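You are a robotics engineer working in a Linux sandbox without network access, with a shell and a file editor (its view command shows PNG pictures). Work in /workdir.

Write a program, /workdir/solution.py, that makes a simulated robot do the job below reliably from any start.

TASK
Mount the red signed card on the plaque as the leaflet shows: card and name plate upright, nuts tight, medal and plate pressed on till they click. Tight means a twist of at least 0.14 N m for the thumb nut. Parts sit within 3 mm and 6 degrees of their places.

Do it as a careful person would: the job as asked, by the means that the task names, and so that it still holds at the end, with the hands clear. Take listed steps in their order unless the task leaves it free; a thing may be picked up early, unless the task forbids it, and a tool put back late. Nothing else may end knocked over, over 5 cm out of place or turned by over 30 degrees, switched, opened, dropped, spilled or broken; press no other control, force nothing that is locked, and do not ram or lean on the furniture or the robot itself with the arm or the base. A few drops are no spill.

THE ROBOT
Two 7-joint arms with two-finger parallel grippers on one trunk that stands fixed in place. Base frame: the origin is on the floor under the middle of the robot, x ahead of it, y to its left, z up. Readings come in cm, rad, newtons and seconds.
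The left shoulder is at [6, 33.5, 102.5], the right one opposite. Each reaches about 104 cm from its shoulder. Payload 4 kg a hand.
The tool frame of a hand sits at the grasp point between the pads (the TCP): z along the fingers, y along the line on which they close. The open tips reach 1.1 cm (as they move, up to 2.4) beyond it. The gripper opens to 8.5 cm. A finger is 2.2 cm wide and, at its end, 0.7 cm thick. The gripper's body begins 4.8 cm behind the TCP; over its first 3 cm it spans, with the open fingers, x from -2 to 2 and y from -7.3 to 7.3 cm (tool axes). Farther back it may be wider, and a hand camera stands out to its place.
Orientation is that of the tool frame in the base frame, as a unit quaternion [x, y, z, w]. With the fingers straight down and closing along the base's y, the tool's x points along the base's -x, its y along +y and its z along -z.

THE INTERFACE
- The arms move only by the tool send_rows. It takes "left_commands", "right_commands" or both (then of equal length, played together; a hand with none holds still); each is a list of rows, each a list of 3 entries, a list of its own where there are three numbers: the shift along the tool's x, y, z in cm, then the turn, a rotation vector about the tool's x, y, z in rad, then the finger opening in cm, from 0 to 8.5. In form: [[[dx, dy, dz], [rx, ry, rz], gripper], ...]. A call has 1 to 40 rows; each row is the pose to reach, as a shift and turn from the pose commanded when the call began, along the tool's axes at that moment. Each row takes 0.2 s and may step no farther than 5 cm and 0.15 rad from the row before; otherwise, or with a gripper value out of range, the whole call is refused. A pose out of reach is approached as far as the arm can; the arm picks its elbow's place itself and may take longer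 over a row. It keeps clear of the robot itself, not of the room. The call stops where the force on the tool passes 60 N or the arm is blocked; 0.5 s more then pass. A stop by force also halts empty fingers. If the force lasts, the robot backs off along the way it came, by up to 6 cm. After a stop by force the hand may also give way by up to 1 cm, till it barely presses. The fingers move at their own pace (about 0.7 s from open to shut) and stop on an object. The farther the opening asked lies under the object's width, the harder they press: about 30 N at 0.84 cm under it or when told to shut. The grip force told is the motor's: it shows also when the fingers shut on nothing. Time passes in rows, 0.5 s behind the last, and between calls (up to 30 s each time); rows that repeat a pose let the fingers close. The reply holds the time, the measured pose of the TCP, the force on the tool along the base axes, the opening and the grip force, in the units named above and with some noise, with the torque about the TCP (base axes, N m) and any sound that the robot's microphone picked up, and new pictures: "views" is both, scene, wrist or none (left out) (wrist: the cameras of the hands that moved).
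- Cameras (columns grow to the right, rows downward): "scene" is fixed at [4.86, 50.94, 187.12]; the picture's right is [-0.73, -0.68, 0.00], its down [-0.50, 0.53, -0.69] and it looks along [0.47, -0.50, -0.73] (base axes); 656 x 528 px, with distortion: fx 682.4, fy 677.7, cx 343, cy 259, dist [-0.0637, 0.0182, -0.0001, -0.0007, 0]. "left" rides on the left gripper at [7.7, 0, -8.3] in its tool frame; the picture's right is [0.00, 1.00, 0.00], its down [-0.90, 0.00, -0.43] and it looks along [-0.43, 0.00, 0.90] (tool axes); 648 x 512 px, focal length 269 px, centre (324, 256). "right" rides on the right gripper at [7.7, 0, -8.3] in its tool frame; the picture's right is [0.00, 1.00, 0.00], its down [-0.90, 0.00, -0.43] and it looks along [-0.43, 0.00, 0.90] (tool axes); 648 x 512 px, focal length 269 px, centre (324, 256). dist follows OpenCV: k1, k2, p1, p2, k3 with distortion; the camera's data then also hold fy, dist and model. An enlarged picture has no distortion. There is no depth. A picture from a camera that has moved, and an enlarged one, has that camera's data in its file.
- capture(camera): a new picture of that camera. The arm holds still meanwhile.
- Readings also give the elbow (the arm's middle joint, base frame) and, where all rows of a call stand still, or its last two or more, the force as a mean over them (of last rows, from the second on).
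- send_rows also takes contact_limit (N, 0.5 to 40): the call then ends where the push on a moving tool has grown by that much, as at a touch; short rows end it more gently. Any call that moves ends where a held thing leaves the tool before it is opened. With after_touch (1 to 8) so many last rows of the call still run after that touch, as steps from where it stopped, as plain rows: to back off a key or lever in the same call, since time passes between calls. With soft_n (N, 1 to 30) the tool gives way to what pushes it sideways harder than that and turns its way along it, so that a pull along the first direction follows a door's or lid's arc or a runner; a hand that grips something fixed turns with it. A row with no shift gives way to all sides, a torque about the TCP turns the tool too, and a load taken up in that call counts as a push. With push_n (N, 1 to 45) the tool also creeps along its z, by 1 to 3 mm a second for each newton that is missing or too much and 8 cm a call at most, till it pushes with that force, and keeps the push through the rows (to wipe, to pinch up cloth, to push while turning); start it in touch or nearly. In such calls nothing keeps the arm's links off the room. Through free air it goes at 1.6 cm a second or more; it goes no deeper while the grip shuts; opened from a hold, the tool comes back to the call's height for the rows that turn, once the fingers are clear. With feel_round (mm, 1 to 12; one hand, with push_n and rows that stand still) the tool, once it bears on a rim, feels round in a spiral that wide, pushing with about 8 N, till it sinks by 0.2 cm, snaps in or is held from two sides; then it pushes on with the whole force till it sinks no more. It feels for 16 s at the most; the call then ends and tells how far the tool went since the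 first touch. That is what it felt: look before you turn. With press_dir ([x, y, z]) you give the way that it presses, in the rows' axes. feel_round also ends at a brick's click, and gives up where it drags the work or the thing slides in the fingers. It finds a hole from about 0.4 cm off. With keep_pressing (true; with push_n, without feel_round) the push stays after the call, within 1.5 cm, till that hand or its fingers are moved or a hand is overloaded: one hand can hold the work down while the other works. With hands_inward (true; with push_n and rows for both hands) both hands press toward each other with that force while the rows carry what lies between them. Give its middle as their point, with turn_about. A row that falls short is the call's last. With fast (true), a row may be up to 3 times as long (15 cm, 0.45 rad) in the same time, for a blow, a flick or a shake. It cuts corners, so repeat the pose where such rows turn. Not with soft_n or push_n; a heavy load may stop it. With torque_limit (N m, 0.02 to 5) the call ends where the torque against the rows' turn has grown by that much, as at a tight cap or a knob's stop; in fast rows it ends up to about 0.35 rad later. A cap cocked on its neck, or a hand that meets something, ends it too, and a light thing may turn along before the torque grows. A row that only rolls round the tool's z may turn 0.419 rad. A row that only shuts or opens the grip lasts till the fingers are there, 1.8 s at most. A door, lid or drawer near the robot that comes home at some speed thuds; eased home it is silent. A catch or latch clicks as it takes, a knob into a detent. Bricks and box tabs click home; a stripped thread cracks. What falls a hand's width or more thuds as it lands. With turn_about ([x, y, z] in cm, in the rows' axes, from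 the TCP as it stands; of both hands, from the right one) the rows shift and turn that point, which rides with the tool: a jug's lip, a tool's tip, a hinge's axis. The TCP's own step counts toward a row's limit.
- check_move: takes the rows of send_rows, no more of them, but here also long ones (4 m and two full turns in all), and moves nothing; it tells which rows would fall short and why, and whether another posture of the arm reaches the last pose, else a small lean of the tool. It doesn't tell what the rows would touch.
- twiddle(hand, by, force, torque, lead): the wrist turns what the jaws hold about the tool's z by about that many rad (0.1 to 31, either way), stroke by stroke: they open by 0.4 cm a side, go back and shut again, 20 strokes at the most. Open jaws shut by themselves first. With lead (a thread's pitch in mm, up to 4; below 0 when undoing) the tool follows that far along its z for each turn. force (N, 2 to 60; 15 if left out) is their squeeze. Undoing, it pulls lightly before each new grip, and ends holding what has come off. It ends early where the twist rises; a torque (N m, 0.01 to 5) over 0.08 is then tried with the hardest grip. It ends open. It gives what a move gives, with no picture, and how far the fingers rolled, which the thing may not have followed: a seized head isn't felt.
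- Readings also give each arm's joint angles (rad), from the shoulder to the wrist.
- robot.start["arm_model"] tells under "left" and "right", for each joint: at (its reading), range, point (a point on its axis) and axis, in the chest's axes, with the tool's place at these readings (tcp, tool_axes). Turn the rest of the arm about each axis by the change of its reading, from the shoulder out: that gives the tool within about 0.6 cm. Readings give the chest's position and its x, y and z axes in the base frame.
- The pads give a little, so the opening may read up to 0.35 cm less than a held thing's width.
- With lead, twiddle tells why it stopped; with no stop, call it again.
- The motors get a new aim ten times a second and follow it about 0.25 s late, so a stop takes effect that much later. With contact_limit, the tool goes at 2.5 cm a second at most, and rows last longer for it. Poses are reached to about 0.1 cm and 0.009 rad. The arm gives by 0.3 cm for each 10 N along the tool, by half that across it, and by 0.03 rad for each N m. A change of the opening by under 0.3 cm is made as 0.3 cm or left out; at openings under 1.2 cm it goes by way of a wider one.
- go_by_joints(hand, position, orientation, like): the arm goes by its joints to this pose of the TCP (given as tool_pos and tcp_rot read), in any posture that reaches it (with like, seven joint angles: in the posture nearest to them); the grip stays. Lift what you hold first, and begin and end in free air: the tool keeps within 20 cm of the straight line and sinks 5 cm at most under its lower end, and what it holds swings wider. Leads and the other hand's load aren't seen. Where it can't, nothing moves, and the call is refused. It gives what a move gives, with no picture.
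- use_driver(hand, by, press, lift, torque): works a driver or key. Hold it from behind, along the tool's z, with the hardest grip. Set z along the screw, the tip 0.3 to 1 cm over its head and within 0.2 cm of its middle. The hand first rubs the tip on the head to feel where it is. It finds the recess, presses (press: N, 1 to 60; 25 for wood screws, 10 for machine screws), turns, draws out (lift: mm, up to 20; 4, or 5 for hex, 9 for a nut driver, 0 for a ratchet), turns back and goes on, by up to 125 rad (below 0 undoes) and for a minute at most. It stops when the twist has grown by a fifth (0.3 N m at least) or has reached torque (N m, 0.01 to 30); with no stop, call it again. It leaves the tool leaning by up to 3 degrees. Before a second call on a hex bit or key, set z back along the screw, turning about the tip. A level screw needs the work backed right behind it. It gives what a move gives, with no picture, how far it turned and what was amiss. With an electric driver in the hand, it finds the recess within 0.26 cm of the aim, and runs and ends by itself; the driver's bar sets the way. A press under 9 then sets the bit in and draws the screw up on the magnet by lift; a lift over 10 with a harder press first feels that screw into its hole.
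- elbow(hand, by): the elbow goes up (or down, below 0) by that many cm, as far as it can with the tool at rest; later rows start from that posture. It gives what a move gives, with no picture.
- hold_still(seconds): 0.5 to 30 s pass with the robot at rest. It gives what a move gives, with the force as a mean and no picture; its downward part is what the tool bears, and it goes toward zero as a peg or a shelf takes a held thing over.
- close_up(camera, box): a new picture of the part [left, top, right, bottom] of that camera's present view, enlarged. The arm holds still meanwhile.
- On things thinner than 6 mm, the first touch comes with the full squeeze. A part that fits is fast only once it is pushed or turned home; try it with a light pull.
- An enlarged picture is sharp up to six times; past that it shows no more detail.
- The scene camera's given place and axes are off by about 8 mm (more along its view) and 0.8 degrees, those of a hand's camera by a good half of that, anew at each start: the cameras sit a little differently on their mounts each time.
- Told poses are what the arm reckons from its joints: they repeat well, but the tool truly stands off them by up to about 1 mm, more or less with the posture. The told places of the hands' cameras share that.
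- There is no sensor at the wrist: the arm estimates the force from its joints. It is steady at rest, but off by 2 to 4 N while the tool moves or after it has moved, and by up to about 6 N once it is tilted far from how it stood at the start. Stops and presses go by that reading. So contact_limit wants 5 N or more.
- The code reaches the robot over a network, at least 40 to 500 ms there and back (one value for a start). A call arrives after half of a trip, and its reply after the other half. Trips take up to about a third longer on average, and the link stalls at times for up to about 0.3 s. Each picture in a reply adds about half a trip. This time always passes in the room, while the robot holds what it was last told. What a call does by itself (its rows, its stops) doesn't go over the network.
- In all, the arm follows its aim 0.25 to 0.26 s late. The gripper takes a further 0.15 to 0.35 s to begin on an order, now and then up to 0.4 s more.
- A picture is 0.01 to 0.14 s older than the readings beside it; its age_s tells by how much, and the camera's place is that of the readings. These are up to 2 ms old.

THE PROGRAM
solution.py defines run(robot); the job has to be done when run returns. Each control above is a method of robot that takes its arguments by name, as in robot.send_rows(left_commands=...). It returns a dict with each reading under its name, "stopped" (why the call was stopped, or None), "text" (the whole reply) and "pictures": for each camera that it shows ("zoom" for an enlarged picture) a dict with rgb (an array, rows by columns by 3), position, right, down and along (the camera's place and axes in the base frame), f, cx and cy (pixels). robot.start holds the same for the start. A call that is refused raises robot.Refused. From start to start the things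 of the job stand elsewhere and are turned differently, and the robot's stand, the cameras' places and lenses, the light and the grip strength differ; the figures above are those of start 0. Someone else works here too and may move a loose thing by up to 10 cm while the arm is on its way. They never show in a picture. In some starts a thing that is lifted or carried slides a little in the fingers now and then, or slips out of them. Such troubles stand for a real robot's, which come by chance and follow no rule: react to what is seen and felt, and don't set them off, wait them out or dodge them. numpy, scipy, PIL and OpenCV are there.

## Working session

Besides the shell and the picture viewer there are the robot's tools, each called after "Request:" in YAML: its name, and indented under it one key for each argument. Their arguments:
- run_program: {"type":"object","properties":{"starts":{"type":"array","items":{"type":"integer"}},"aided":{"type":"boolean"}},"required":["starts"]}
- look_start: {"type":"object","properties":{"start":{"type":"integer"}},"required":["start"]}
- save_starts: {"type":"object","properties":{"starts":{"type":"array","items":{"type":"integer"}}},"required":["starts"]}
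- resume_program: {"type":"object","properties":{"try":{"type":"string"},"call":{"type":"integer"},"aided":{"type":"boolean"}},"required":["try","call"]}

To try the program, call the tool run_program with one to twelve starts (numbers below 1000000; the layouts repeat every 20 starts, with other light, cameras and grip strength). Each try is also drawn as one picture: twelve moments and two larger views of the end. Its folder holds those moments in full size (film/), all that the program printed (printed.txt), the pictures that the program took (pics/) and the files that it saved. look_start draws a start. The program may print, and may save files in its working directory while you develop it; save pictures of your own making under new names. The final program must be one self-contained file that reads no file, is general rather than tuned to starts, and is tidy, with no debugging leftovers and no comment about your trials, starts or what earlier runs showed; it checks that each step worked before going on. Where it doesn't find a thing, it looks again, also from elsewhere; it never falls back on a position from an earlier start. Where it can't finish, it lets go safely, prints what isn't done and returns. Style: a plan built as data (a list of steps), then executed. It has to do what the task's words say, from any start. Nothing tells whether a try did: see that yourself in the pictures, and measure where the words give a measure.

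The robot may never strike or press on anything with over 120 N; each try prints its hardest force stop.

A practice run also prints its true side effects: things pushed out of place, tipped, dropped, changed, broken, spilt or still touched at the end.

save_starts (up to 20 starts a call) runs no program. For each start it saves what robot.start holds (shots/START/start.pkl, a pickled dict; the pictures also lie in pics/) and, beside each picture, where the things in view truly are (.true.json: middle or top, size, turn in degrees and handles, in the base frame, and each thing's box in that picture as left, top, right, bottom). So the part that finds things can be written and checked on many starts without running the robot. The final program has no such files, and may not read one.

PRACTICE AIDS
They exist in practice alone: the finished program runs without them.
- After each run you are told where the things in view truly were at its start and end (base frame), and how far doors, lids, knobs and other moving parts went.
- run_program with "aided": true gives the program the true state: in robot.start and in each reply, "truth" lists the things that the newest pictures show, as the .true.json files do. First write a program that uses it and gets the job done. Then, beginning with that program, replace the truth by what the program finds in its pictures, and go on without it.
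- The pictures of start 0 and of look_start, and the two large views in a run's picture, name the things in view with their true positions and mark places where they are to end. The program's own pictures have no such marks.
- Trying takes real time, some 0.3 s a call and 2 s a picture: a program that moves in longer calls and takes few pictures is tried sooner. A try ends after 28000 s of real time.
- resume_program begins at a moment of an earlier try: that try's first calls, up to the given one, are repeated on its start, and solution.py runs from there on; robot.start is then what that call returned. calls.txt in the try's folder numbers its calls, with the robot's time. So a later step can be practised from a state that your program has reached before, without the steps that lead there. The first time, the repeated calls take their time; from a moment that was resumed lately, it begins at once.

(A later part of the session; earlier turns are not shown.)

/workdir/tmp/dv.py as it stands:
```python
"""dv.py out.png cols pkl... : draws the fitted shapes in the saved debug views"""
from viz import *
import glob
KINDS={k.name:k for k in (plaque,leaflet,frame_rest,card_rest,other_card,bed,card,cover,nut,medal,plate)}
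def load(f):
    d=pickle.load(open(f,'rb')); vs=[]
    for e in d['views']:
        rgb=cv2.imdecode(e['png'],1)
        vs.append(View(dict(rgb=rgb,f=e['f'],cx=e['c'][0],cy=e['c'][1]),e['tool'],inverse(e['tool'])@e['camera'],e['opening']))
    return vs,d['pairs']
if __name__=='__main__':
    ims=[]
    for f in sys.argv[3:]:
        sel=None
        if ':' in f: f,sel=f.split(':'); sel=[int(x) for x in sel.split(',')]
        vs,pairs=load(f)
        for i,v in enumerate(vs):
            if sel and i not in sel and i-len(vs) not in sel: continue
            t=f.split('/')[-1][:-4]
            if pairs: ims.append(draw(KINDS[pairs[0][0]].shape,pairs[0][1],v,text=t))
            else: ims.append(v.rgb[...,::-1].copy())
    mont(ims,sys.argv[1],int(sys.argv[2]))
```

```bash
cd /workdir && cat src/90_hands.py src/95_job.py; cat dev/log.py build.py resume.sh
```

```text
# ---------------------------------------------------------------------------------------------
# Handling
# ---------------------------------------------------------------------------------------------

HOVER = 1.3                      # how far over its counterpart a part waits while the hand takes aim
TOUCH = 10.0                     # push at which a lowered thing has landed
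DRAG = 7.0                       # push under which a thing follows the fingertips
PRESS = 36.0                     # push that sends the medal or the plate home
THREAD_LEAD, TIGHT = 1.0, 0.22   # mm a turn, N m


@dataclass
class Seat:
    """Where a part belongs on the plaque.

    entry: how far above that it first meets its counterpart
    proud: how far above that a corner may seem to stand when the part is home
    """
    kind: Kind
    pose: np.ndarray
    entry: float
    proud: float = 0.4


class Hands:
    """Takes things up, lays them down, and fits them."""

    def __init__(self, bench, motion, eyes, planner):
        self.bench, self.motion, self.eyes, self.planner = bench, motion, eyes, planner

    def disturb(self, thing):
        """Note that a thing is about to move, so that it is measured afresh."""
        thing.seen_by, self.eyes.overview = None, []

    def reach_round(self, thing, way):
        """Bring the open fingers to either side of a thing."""
        arm, tool = way.arm, thing.pose @ inverse(way.held)
        above = arm.within_reach(tool @ shift(z=-APPROACH), 0.2)
        self.motion.go(arm, above, self.planner.opening_round(thing, tool, way.width))
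        thing.pose = self.eyes.confirm(arm, thing)
        tool = thing.pose @ inverse(way.held)
        self.disturb(thing)
        arm.move(tool @ shift(z=-1.8))
        arm.move(tool, step=0.25, contact_limit=TOUCH)
        if apart(arm.measured, tool)[0] > 0.2:
            dbg('blocked', (inverse(tool) @ arm.measured)[:3, 3], arm.force)  #DBG
            arm.move(above)
            raise Setback(f"the fingers did not get round the {thing.kind.name}")

    def pick(self, thing, way):
        arm = way.arm
        self.reach_round(thing, way)
        arm.fingers(way.width - thing.kind.squeeze)
        miss = (inverse(arm.measured) @ thing.pose - way.held)[:3, 3]
        arm.holding, arm.held = thing, shift(miss[0], 0, miss[2]) @ way.held
        dbg('grip', thing.kind.name, arm.name, arm.measured, 'open', arm.opening, 'N', arm.squeeze, 'miss', miss, 'F', arm.force)  #DBG
        if not arm.grips() or abs(arm.opening - way.width) > 0.3:
            self.let_go(arm)
            raise Setback(f"the fingers did not close properly on the {thing.kind.name}")
        arm.move(arm.within_reach(shift(z=1.6) @ arm.pose, 0.2), step=0.6)
        self.make_sure_of_hold(arm)

    def make_sure_of_hold(self, arm):
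        if not self.eyes.check_hold(arm):
            raise Setback(f"the {arm.holding.kind.name} cannot be made out in the fingers")

    def let_go(self, arm):
        """Open the fingers and draw them back along themselves."""
        thing, arm.holding = arm.holding, None
        thing.pose = arm.pose @ arm.held
        arm.fingers(self.planner.opening_round(thing, arm.pose, max(arm.opening, arm.grip + thing.kind.squeeze)))
        self.draw_back(arm)

    def draw_back(self, arm):
        arm.move(arm.within_reach(arm.pose @ shift(z=-APPROACH), 0.1), step=1.5)

    def set_down(self, arm, sink):
        """Lower what is held by so much or until it lands, and let go of it."""
        arm.move(shift(z=-sink - 0.03) @ arm.pose, step=0.2, contact_limit=TOUCH)
        dbg('laid', arm.pose @ arm.held, 'tool', arm.pose, 'F', arm.force)  #DBG
        self.let_go(arm)

    def lay_down(self, arm, goal):
        self.motion.go(arm, shift(z=1.6) @ goal @ inverse(arm.held))
        self.eyes.check_hold(arm)
        hull = arm.holding.kind.shape.hull
        self.set_down(arm, apply(arm.pose @ arm.held, hull)[:, 2].min() - apply(goal, hull)[:, 2].min())

    def put_aside(self, arm):
        """Lay what is held on a rest or, with no way to one, right where the hand is."""
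        thing = arm.holding
        arm.move(arm.within_reach(shift(z=1.5) @ arm.pose, 0.2), step=1.0)
        thing.pose = arm.pose @ arm.held
        hold = Transfer(arm, arm.held, arm.grip + thing.kind.squeeze)
        for way, _ in islice(self.planner.lay_downs(thing, [(0.0, hold)]), 3):
            try:
                return self.lay_down(arm, way.goal)
            except Setback:
                if not (arm.holding and arm.grips()):
                    raise
        thing.pose = arm.pose @ arm.held
        return self.set_down(arm, thing.pose[2, 3] - self.bench.resting(thing, thing.pose)[2, 3])

    def free_hands(self):
        """After a setback: lay down what is still held, and note where something was lost."""
        for arm in self.motion.arms:
            if arm.holding and arm.grips():
                self.put_aside(arm)
            elif arm.holding:
                thing, arm.holding = arm.holding, None
                thing.pose, self.bench.plaque.seen_by = self.bench.resting(thing, arm.pose @ arm.held), None
                self.draw_back(arm)

    def drag(self, thing, way):
        """Set the shut fingertips on a thing and slide it along."""
        arm, tool = way.arm, thing.pose @ inverse(way.held)
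        self.motion.go(arm, arm.within_reach(shift(z=1.6) @ tool, 0.2), 0.0)
        self.disturb(thing)
        arm.move(shift(z=-0.6) @ tool, step=0.12, contact_limit=DRAG)
        dbg('drag from', (arm.measured - tool)[:3, 3], 'F', arm.force)  #DBG
        arm.move(shift(*(way.goal - thing.pose)[:2, 3]) @ arm.pose, step=0.41, push_n=DRAG)
        dbg('drag to', (arm.measured - tool)[:3, 3], 'F', arm.force)  #DBG
        thing.pose, self.bench.plaque.seen_by = way.goal, None
        self.draw_back(arm)

    def insert(self, arm, seat, goal):
        """Lower the held part into its place, which `goal` gives in the plaque's frame."""
        board, kind = self.bench.plaque, seat.kind

        def tool_at(rise):
            return board.pose @ shift(z=rise) @ goal @ inverse(arm.held)

        def has_entered(share):
            """Whether the part has gone in by a share of its way; a nut need only stand on its stud."""
            rise = arm.position[2] - tool_at(0)[2, 3]
            dbg('insert', kind.name, 'rise', rise, 'off', (arm.measured - tool_at(rise))[:2, 3], 'F', arm.force, 'N', arm.squeeze)  #DBG
            if not arm.grips():
                raise Setback(f"the {kind.name} has slipped out of the fingers")
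            return rise < (seat.entry + 0.15 if kind is nut else seat.entry * (1 - share))

        self.motion.go(arm, arm.within_reach(tool_at(seat.entry + HOVER), 0.5))
        for _ in range(3):
            self.make_sure_of_hold(arm)
            arm.holding.pose = arm.pose @ arm.held
            self.bench.move_plaque(self.eyes.confirm(arm, board, LEVEL, self.bench.parts()))
            if self.bench.room(tool_at(0.3), arm.opening, (arm.holding,)) < 0:
                raise Setback(f"the {kind.name} has slid too far in the fingers")
            if kind is nut and (lean(arm.held) > 0.07 or abs(arm.held[0, 3]) > 0.16):
                raise Setback("the thumb nut sits askew in the fingers")
            arm.move(tool_at(seat.entry + 0.4), step=1.5)
            arm.rest()
            arm.follow(arm.line(tool_at(seat.entry + 0.4), tool_at(-0.12), 0.12), contact_limit=TOUCH)
            if has_entered(0.5):
                return
            arm.send([arm.pose] * 2, arm.grip, push_n=TOUCH, feel_round=3, press_dir=(-UP @ arm.pose[:3, :3]).tolist())
            if has_entered(0.25):
                return
            arm.move(tool_at(seat.entry + HOVER), step=1.0)
        raise Setback(f"the {kind.name} does not go into its place")

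    def screw_down(self, arm, thing):
        """Turn the nut between the fingers down its stud until it is tight."""
        arm.holding = None
        try:
            for _ in range(4):
                reply = arm.call("twiddle", hand=arm.name, by=31.0, lead=THREAD_LEAD, torque=TIGHT)
                thing.pose = arm.measured @ arm.held
                dbg('twiddle', thing.pose, 'open', arm.opening, 'F', arm.force, reply['fingers rolled'])  #DBG
                if reply["stopped"]:
                    break
        finally:
            arm.grip = arm.opening
            self.draw_back(arm)
        if "torque asked" not in (reply["stopped"] or ""):
            raise Setback("the thumb nut did not come tight")

    def press_home(self, thing):
        """Push a part straight down with the shut fingertips."""
        _, way = self.planner.pressing(thing, thing.pose)
        if way is None:
            raise Setback(f"no hand can press on the {thing.kind.name}")
        arm, tool = way.arm, thing.pose @ inverse(way.held)
        self.motion.go(arm, shift(z=1.0) @ tool, 0.0)
        self.disturb(thing)
        arm.move(shift(z=-2.0) @ tool, step=0.1, contact_limit=PRESS)
        dbg('press', arm.name, 'sank', tool[2, 3] - arm.position[2], 'F', arm.force, arm.clicks)  #DBG
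        self.draw_back(arm)
        arm.rest()


# ---------------------------------------------------------------------------------------------
# The job
# ---------------------------------------------------------------------------------------------

class Job:
    """The actions that the steps of the plan are made of."""

    def __init__(self, robot):
        self.bench = Bench()
        self.motion = Motion(robot, self.bench)
        self.eyes = Eyes(self.bench, self.motion)
        self.planner = Planner(self.bench, self.motion.arms)
        self.hands = Hands(self.bench, self.motion, self.eyes, self.planner)

    def get_ready(self):
        self.motion.get_ready()

    def calibrate(self):
        self.eyes.find_table()
        self.eyes.find_fixture(leaflet)
        for arm in self.motion.arms:
            self.eyes.calibrate(arm)

    def survey(self):
        """Find everything on the table."""
        board = self.bench.plaque
        self.bench.things = [board, *self.bench.all(leaflet)]
        self.eyes.locate(board)
        self.bench.table = board.pose[2, 3] - plaque.height
        self.eyes.overview = []
        for kind in (leaflet, frame_rest, card_rest):
            self.eyes.find_fixture(kind)
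        for kind in (card, other_card, medal, plate, cover, bed, nut, nut, nut, nut):
            self.bench.things.append(self.eyes.search(Thing(kind, np.eye(4))))
        self.bench.keep_off_walls(self.motion.arms[1].shoulder)

    def place_of(self, seat):
        """The seat's pose in the base frame; the card's goes halfway with the bed's play on the studs."""
        place = self.bench.plaque.pose @ seat.pose
        if seat.kind is card:
            return shift(*(self.bench.all(bed)[0].pose - place)[:2, 3] / 2) @ place
        return place

    def misfit(self, thing, seat):
        """How far a part is from its seat: sideways, upward at its highest corner, and by its turn."""
        error = inverse(self.place_of(seat)) @ thing.pose
        period = 2 * np.pi / thing.kind.alike
        error = error @ turn(z=-period * round(heading(error) / period))
        angle = np.arccos(np.clip(error[2, 2], -1, 1)) if thing.kind is nut else np.linalg.norm(rotvec(error))
        return np.linalg.norm(error[:2, 3]), apply(error, thing.kind.shape.hull)[:, 2].max(), angle

    def is_begun(self, thing, seat):
        """Whether a part already stands in its seat; one that is to be screwed or pressed need not be home."""
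        aside, rise, angle = self.misfit(thing, seat)
        highest = {nut: seat.entry + 0.15, medal: seat.entry - 0.1, plate: seat.entry - 0.1}.get(seat.kind, seat.proud)
        return aside < 0.25 and angle < 0.1 and rise < highest

    def part_for(self, seat):
        """The loose part to use for a seat: one that has strayed, else the one that lies best."""
        def effort(thing):
            if thing.seen_by is None or np.linalg.norm(thing.middle - self.bench.plaque.middle) < PLAQUE.radius:
                return -1.0 / (1.0 + self.misfit(thing, seat)[0])
            return min(self.planner.onto_seat(thing, thing.pose, self.place_of(seat))[0], 99.0 - thing.pose[2, 2])

        loose = [thing for thing in self.bench.all(seat.kind) if thing.seat is None]
        return min(loose, key=effort) if len(loose) > 1 else loose[0]

    def bring(self, seat):
        """Get a part into its seat; gives the part, and the arm if that still holds it."""
        thing, board = self.part_for(seat), self.bench.plaque
        for _ in range(14):
            if thing.seen_by is None:
                self.eyes.locate(thing)
            if board.seen_by is None:
                self.eyes.locate_plaque(self.motion.nearest(board.middle))
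            if self.is_begun(thing, seat):
                return thing, None
            way = self.planner.next_transfer(thing, self.place_of(seat))
            dbg('plan', thing.kind.name, way.arm.name, 'final' if way.final else 'relay' if way.width else 'drag', 'w', way.width, 'held', way.held, 'pick', thing.pose @ inverse(way.held), 'place', way.goal @ inverse(way.held))  #DBG
            if way.final and board.seen_by is not way.arm:
                self.eyes.locate_plaque(way.arm)
            elif thing.seen_by is not way.arm:
                self.eyes.locate(thing, way.arm)
            elif way.final:
                self.hands.pick(thing, way)
                self.hands.insert(way.arm, seat, inverse(board.pose) @ way.goal)
                return thing, way.arm
            elif way.width:
                self.hands.pick(thing, way)
                self.hands.lay_down(way.arm, way.goal)
            else:
                self.hands.drag(thing, way)
        raise Setback(f"the {seat.kind.name} could not be brought to its place")

    def accept(self, thing, seat, arm=None, proud=None):
        """Look whether a part sits home; from then on it counts as one with the plaque."""
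        board, kind = self.bench.plaque, seat.kind
        thing.seen_by = None
        self.eyes.locate_plaque(arm or board.seen_by)
        twists = np.arange(3) * 0.17 if kind is nut else (0.0,)
        found = best_fits(kind.shape, [shift(z=rise) @ self.place_of(seat) @ turn(z=twist)
                                       for rise in (0.0, 0.4) for twist in twists], board.views, (0.3, 0.2, *FINE), 1)[0]
        thing.pose = found.pose
        aside, rise, angle = self.misfit(thing, seat)
        dbg('accept', kind.name, 'score', found.score, 'aside', aside, 'rise', rise, 'deg', np.degrees(angle), (inverse(self.place_of(seat)) @ thing.pose)[:3, 3])  #DBG
        dpic('accept ' + kind.name, board.views, (kind.name, found.pose), ('plaque', board.pose))  #DBG
        if found.score < 0.7 * kind.sure or aside > 0.25 or not -0.3 < rise < (proud or seat.proud) or angle > 0.12:
            raise Setback(f"the {kind.name} does not sit home")
        local = inverse(board.pose) @ found.pose
        thing.seat = shift(*local[:2, 3], seat.pose[2, 3]) @ turn(z=heading(local))
        self.bench.move_plaque(board.pose)

    def lay_on(self, seat):
        thing, arm = self.bring(seat)
        if arm:
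            self.hands.let_go(arm)
        self.accept(thing, seat, arm)

    def screw_on(self, seat):
        thing, arm = self.bring(seat)
        if arm is None:
            way = self.planner.next_transfer(thing, self.place_of(seat))
            arm, way.arm.held = way.arm, way.held
            self.hands.reach_round(thing, way)
        self.hands.screw_down(arm, thing)
        self.accept(thing, seat, arm)

    def press_on(self, seat):
        """Put a part in and press it home; if no click is heard, it has to be seen to lie flush."""
        def clicks():
            return sum(arm.clicks for arm in self.motion.arms)

        before = clicks()
        thing, arm = self.bring(seat)
        if arm:
            self.hands.let_go(arm)
        self.hands.press_home(thing)
        self.accept(thing, seat, arm, None if clicks() > before else 0.15)

    def clear_hands(self):
        for arm in self.motion.arms:
            self.motion.park(arm)


@dataclass
class Step:
    title: str
    action: object
    arguments: tuple = ()
    tries: int = 12


PLAN = [
    Step("bring the hands in front", Job.get_ready, tries=2),
    Step("calibrate the hands' cameras", Job.calibrate, tries=2),
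    Step("find the parts", Job.survey, tries=2),
    Step("set the card bed on the studs", Job.lay_on, (Seat(bed, shift(FRAME_X, 0, 1.2), 2.5),)),
    Step("lay the red card upright in the bed", Job.lay_on, (Seat(card, shift(FRAME_X, 0, 1.1), 0.4, 0.28),)),
    Step("set the cover on the studs", Job.lay_on, (Seat(cover, shift(FRAME_X, 0, 1.8), 1.3),)),
    *[Step(f"screw thumb nut {number} down tight", Job.screw_on, (Seat(nut, shift(*STUDS[index], 3.2), 0.7),))
      for number, index in enumerate((0, 3, 1, 2), 1)],
    Step("press the medal on", Job.press_on, (Seat(medal, shift(*MEDAL_HOLE, 0.8), 0.7),)),
    Step("press the name plate on, upright", Job.press_on, (Seat(plate, shift(*PLATE_SLOT, 0.8), 0.7),)),
    Step("take the hands away", Job.clear_hands, tries=4),
]


def carry_out(job, step):
    """Try a step until it has worked; tell whether it did."""
    checkpoint(job, step)  #DBG
    for _ in range(step.tries):
        try:
            job.hands.free_hands()
            step.action(job, *step.arguments)
            return True
        except Setback as setback:
            dbg('SETBACK', setback)  #DBG
            print(f"{step.title}: {setback}")
    return False


def run(robot):
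    job = Job(robot)
    for index, step in enumerate(PLAN):
        if not carry_out(job, step):
            carry_out(job, PLAN[-1])
            print("Not done:", "; ".join(left.title for left in PLAN[index:]))
            return
    print("The card is mounted.")
import os,pickle,time,traceback
_LOG=open('log.txt','w'); _S={'n':0,'clock':0}
def _f(x):
    if isinstance(x,np.ndarray) and x.shape==(4,4): return '[%.2f %.2f %.2f|%.1f° t%.1f°]'%(*x[:3,3],np.degrees(heading(x)),np.degrees(np.arccos(np.clip(x[2,2],-1,1))))
    if isinstance(x,np.ndarray): return '['+' '.join('%.3f'%v for v in x.ravel())+']'
    if isinstance(x,(float,np.floating)): return '%.2f'%x
    return str(x)
def dbg(*a): print('%4.0f #%d'%(_S['clock'],_S['n']),*map(_f,a),file=_LOG,flush=True)
def dpic(tag,views,*pairs):
    os.makedirs('dbg',exist_ok=True)
    pickle.dump(dict(views=[dict(png=cv2.imencode('.png',v.rgb)[1],f=v.focal,c=v.middle,tool=v.tool,camera=v.camera,opening=v.opening) for v in views],pairs=[(k,p) for k,p in pairs]),open('dbg/%04d_%s.pkl'%(_S['n'],tag.replace(' ','_')),'wb'))
def _shared(robot): return {'robot':robot,**{k:v for k,v in globals().items() if isinstance(v,(Kind,Shape)) or (isinstance(v,type) and v.__module__==Job.__module__)}}
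def checkpoint(job,step):
    index=[s is step for s in PLAN].index(True); dbg('STEP',index,step.title)
    ids={id(v):k for k,v in _shared(job.motion.arms[0].robot).items()}
    class P(pickle.Pickler):
        def persistent_id(s,o): return ids.get(id(o))
    with open('state_%d_%d.pkl'%(index,_S['n']),'wb') as f: P(f).dump(job)
def _resume(robot,path):
    index,_S['n']=map(int,path[:-4].split('_')[-2:]); names=_shared(robot)
    class U(pickle.Unpickler):
        def persistent_load(s,k): return names[k]
    return U(open(path,'rb')).load(),index
class _Spy:
    def __init__(s,robot): s._r=robot; s.start=robot.start; s.Refused=robot.Refused
    def __getattr__(s,name):
        def call(**k):
            try: r=getattr(s._r,name)(**k)
            except s.Refused as e: dbg('REFUSED',name,e); raise
            _S['n']+=1; _S['clock']=r.get('clock',_S['clock'])
            odd=[l for l in r['text'].splitlines() if any(w in l for w in('reach','sound','hear','click','thud','crack','left the','stopped','slid','slip','first touch'))]
            if odd: dbg('   >',name,' | '.join(odd).split('; the commanded pose')[0].replace('the force on the tool changed by as much as was asked','TOUCH')[:200],*[l for l in odd[1:] if 'stopped' not in l])
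            return r
        return call
_run=run
def run(robot):
    t=time.time()
    try: _run(_Spy(robot))
    except Exception: dbg(traceback.format_exc()); print(traceback.format_exc()[-400:])
    dbg('END real',time.time()-t,'cpu',time.process_time())
#!/usr/bin/env python3
"""build.py [final | dev/driver.py ...]: concatenates src/*.py into core.py (always with #DBG lines) and solution.py.
'final' strips the lines marked #DBG; otherwise dev/log.py and the drivers are appended."""
import sys,glob
s=''.join(open(f).read() for f in sorted(glob.glob('/workdir/src/*.py'))).rstrip()+'\n'
open('/workdir/core.py','w').write(s+'\ndef dbg(*a,**k): pass\ndef dpic(*a,**k): pass\ndef checkpoint(*a): pass\n')
if sys.argv[1:]==['final']: s=''.join(l for l in s.splitlines(True) if '#DBG' not in l)
else:
    for d in ['/workdir/dev/log.py']+sys.argv[1:]: s+='\n\n'+open(d).read()
open('/workdir/solution.py','w').write(s)
#!/bin/bash
# resume.sh runs/X step [last step]: builds a solution.py that goes on from that step
f=$(ls /workdir/$1/state_$2_*.pkl)
cat > /workdir/dev/_resume.py <<E
def _run(robot):
    job,index=_resume(robot,'$f')
    for step in PLAN[index:${3:-98}+1]:
        if not carry_out(job,step): dbg('GAVE UP'); return
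E
/workdir/build.py /workdir/dev/_resume.py $4; echo $f
```

```bash
cd /workdir && cat tmp/t_plan.py tmp/t_meas.py tmp/st.py tmp/ed.py; grep -n -i "heard\|snap" runs/017_start60/log.txt | head; cat runs/017_start60/calls.txt | head -5; ls runs/017_start60
```

```text
"""offline: planner on the true layouts"""
from viz import *
from truth import start
from types import SimpleNamespace as NS
for s in [int(a) for a in sys.argv[1:]] or range(20):
    T=truths(40+s); g=lambda n:sorted([t for t in T if t['name']==n],key=lambda t:t['centre'][1])
    st=start(s); job=Job(NS(start=st)); B=job.bench; B.table=93.
    def add(k,t,dz):
        p=shift(*t['centre'])@turn(z=np.radians(t['yaw']))@turn(x=np.radians(t['tilt']))@shift(z=dz); B.things.append(Thing(k,p))
    add(plaque,g('walnut plaque')[0],-.1)
    lf=g('card plaque leaflet'); c=lf[0]['centre'] if lf else [B.plaque.pose[0,3]+23,5]
    B.things.append(Thing(leaflet,shift(c[0]-9.65,c[1],93)@turn(z=-np.pi/2)@turn(x=1.1)))
    R=g('parts rest')
    if len(R)<2: print(s,'rests',len(R)); R=[dict(centre=[g('signed card')[0]['centre'][0]-4,g('signed card')[0]['centre'][1]+5.2,94],yaw=-90,tilt=0),dict(centre=[g('card bed')[0]['centre'][0]-2.4,g('card bed')[0]['centre'][1]+5.2,94],yaw=-90,tilt=0)]
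    add(card_rest,R[0],-.2); add(frame_rest,R[1],-.2)
    add(card,g('signed card')[0],.2); add(other_card,g('signed card')[1],.2)
    for n in('card bed','acrylic cover','thumb nut','football medal','name plate'):
        for t in g(n): add(KN[n][0],t,KN[n][1])
    B.keep_off_walls(job.motion.arms[1].shoulder); out=[]; t0=time.time()
    for step in PLAN[3:-1]:
        seat=step.arguments[0]; th=job.part_for(seat); o=th.kind.name.split()[-1]+':'
        for _ in range(4):
            try: w=job.planner.next_transfer(th,job.place_of(seat))
            except Setback:
                o+='FAIL'; P=job.planner; pk=P.picks(th,th.pose); print('fail',th.middle,len(pk),[(w.arm.name[0],round(np.degrees(lean(w.held)))) for c,w in pk][:30])
                for w,r in islice(P.lay_downs(th,pk,th.pose[2,2]<-.5),12): print('  ',w.arm.name,r[:3,3],r[:3,2],len(P.picks(th,r)),sorted({(v.arm.name[0],round(np.degrees(lean(v.held)))) for c,v in P.picks(th,r)})[:3])
                break
            a,b=(np.degrees(lean(p@inverse(w.held))) for p in(th.pose,w.goal))
            o+=w.arm.name[0].upper()+('(%.0f,%.0f)'%(a,b) if max(a,b)>1 else '')
            if w.final: break
            th.pose=w.goal if abs(w.goal[2,2])<.3 else placed(swing(w.goal[:3,2],UP)@w.goal,[*w.goal[:2,3],93.8-th.kind.shape.low[2]])
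            o+='>'
        th.seat=seat.pose; B.move_plaque(B.plaque.pose); out.append(o)
    print(s,*out,'%.0fs'%(time.time()-t0),flush=True)
from viz import *
M=pickle.load(open('mounts.pkl','rb'))
only=sys.argv[1:]; import os; rng=np.random.default_rng(int(os.environ.get("S",0))); ims=[]; R={}
for s in range(40,52):
    L=[e for e in pickle.load(open(f'../data/d{s}.pkl','rb')) if not isinstance(e['tag'],str)]; T=truths(s)
    for a,b in zip(L[::2],L[1::2]):
        n,c=a['tag']; k,dz=KN[n]
        if only and not any(o in n for o in only): continue
        t=min(T,key=lambda t:np.linalg.norm(np.subtract(t['centre'],c)))
        vs=[V(e,M[s,e['hand']]) for e in(a,b)]; t0=time.time()
        near=np.r_[np.array(c[:2])+rng.normal(0,.5,2),93+k.height+rng.uniform(-1,1)*float(os.environ.get("H",0))]
        f,sc=measure(k,vs,near); dt=time.time()-t0
        p=2*np.pi/k.alike
        mid=apply(f.pose,[0,0,-dz])
        yaw=np.degrees((heading(f.pose)-np.radians(t['yaw'])+p/2)%p-p/2)
        tl=np.degrees(np.arccos(f.pose[2,2]))
        R.setdefault(n,[]).append((s,f.score,sc,*(mid-c),yaw,tl,t['tilt'],dt))
        bad=np.linalg.norm(mid-c)>.25 or abs(tl-t['tilt'])>4 or (abs(yaw)>3 and k is not nut)
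        if bad:
            print(s,n,'%.2f %.2f'%(f.score,sc),mid-c,'yaw %.1f tilt %.0f/%d'%(yaw,tl,t['tilt']))
            ims+= [draw(k.shape,f.pose,v,text=f'{s} {n} {f.score:.2f}',size=(324,256),mag=1.6) for v in vs]
for n,r in R.items():
    r=np.array(r); print(n,len(r),'score',np.sort(r[:,1])[:4],'sweep',np.sort(r[:,2])[:4],'med err',np.median(r[:,3:7],0),'t %.1f'%r[:,-1].mean())
if ims: mont(ims[:30],'a.png',6,(324,256))
"""load a pickled job state offline"""
from dv import *
class FakeRobot:
    class Refused(Exception): pass
def state(path):
    names={'robot':FakeRobot(),**{k:v for k,v in vars(core).items()}}
    class U(pickle.Unpickler):
        def persistent_load(s,k): return names[k]
    return U(open(path,'rb')).load()
def fmt(x): return '[%.2f %.2f %.2f|%.1f° t%.1f°]'%(*x[:3,3],np.degrees(heading(x)),np.degrees(np.arccos(np.clip(x[2,2],-1,1))))
def sub(f,a,b,n=1):
    f=f if '/' in f else __import__('glob').glob('/workdir/src/%s*'%f)[0]
    s=open(f).read(); assert s.count(a)>=1,(f,a); assert n==0 or s.count(a)==1,('many',f,a); open(f,'w').write(s.replace(a,b))
def cut(f,a,b,new):
    """replace from the start of a up to (not including) b"""
    f=f if '/' in f else __import__('glob').glob('/workdir/src/%s*'%f)[0]
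    s=open(f).read(); assert s.count(a)==1,(s.count(a),f,a); i=s.index(a); j=s.index(b,i+1) if b else len(s); open(f,'w').write(s[:i]+new+s[j:])
186:1362 #453    > send_rows heard: snap
201:1412 #485    > send_rows heard: snap
1 8.0 s go_by_joints
2 16.3 s go_by_joints
3 17.9 s send_rows
4 19.0 s hold_still
5 19.0 s close_up
calls.txt
dbg
film
film.png
log.txt
pics
printed.txt
solution.py
state_0_0.pkl
state_10_424.pkl
state_11_462.pkl
state_12_493.pkl
state_1_2.pkl
state_2_54.pkl
state_3_137.pkl
state_4_169.pkl
state_5_257.pkl
state_6_289.pkl
state_7_317.pkl
state_8_357.pkl
state_9_390.pkl
```

```bash
cd /workdir && ./build.py && cd tmp && (timeout 550 python t_plan.py 0 2 3 10 15 1 8 16 > o0.txt 2>&1 & timeout 550 python t_plan.py 14 17 18 19 4 5 6 7 9 11 12 13 > o1.txt 2>&1; wait); cat o0.txt o1.txt
```

```text
0 bed:L card:R cover:L nut:R nut:R(15,0) nut:L nut:L medal:R(9,0) plate:R 3s
2 bed:L card:R cover:L nut:L(38,38)>L nut:R nut:L(38,38)>L nut:L medal:R(26,0) plate:R 8s
3 bed:R(8,8) card:R cover:R(23,23) nut:R nut:L(60,30)>L(15,61)>R nut:L>L(15,61)>R nut:L>R medal:R plate:R 33s
10 bed:L card:R cover:L nut:L nut:L nut:R(38,38)>L nut:L medal:R plate:R(8,8) 4s
15 rests 1
15 bed:L card:R cover:L nut:L nut:R(17,0) nut:L nut:L medal:R(11,0) plate:R 2s
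1 bed:R card:R cover:L nut:R(16,0) nut:R nut:L nut:L(5,31)>L medal:R plate:R 4s
8 bed:L card:R cover:L nut:L nut:R(60,16)>L nut:L nut:L medal:R plate:R 4s
16 bed:L card:R cover:L nut:L nut:L nut:R(60,16)>L nut:L medal:R plate:R(7,0) 4s
14 bed:L card:R cover:L nut:L nut:L nut:L nut:L medal:R plate:R(27,8) 3s
17 bed:L card:R cover:L nut:L nut:L nut:L>L nut:L medal:R(4,0) plate:R(28,0) 6s
18 bed:R card:R cover:L nut:R nut:R nut:R nut:L medal:R(26,0) plate:R(34,0) 3s
19 bed:L card:R cover:L nut:L nut:L nut:L nut:L medal:R(26,0) plate:R 3s
4 bed:L card:R cover:L nut:L nut:L nut:L nut:L medal:R plate:R 1s
5 bed:L card:R cover:L nut:L nut:L(18,0) nut:L nut:L medal:R plate:R 2s
6 bed:L card:R cover:L nut:L nut:L nut:L nut:L medal:R plate:R 2s
7 bed:L card:R cover:L nut:L nut:L nut:L nut:L medal:R(3,0) plate:R(23,0) 2s
9 bed:R card:R cover:L nut:R nut:R nut:R nut:L medal:R plate:R 2s
11 bed:L card:R cover:L nut:L nut:L nut:L nut:L medal:R plate:R 2s
12 bed:L card:R cover:L nut:L(18,0) nut:L nut:L nut:L medal:R plate:R 2s
13 bed:L card:R cover:L nut:L nut:L nut:L nut:L(16,0) medal:R plate:R 2s
```

```bash
cd /workdir/tmp && (H=3 timeout 550 python t_meas.py nut > o0.txt 2>&1 & H=2 timeout 550 python t_meas.py plate medal bed cover card > o1.txt 2>&1; wait); cat o0.txt o1.txt
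```

```text
thumb nut 48 score [0.54  0.56  0.578 0.616] sweep [0.372 0.374 0.399 0.409] med err [  0.038   0.009   0.058 -13.557] t 3.2
walnut plaque 24 score [0.43  0.446 0.447 0.456] sweep [0.463 0.464 0.48  0.5  ] med err [ 0.019 -0.002  0.03   0.169] t 4.0
42 football medal 0.73 0.30 [-0.106  0.005  0.269] yaw -0.6 tilt 27/26
42 name plate 0.55 0.67 [-0.075  0.068  0.293] yaw 0.3 tilt 2/0
48 name plate 0.52 0.59 [-0.087  0.003  0.121] yaw 0.6 tilt 5/0
card bed 12 score [0.525 0.538 0.542 0.546] sweep [0.615 0.624 0.658 0.693] med err [ 0.02   0.015  0.019 -0.047] t 4.6
acrylic cover 12 score [0.539 0.554 0.566 0.566] sweep [0.401 0.405 0.454 0.5  ] med err [0.041 0.003 0.058 0.062] t 5.1
signed card 12 score [0.665 0.668 0.737 0.741] sweep [0.717 0.735 0.75  0.759] med err [-0.028  0.01   0.085  0.247] t 4.1
football medal 12 score [0.723 0.729 0.799 0.8  ] sweep [0.301 0.331 0.451 0.475] med err [-0.042 -0.033  0.162 -0.057] t 3.1
name plate 12 score [0.522 0.554 0.567 0.573] sweep [0.431 0.529 0.586 0.59 ] med err [-0.042 -0.017  0.176  0.033] t 6.7
```

```bash
cd /workdir && ./build.py && python -c "import solution" 2>&1 | tail -1; rm -f log.txt
```

```text
(no output)
```

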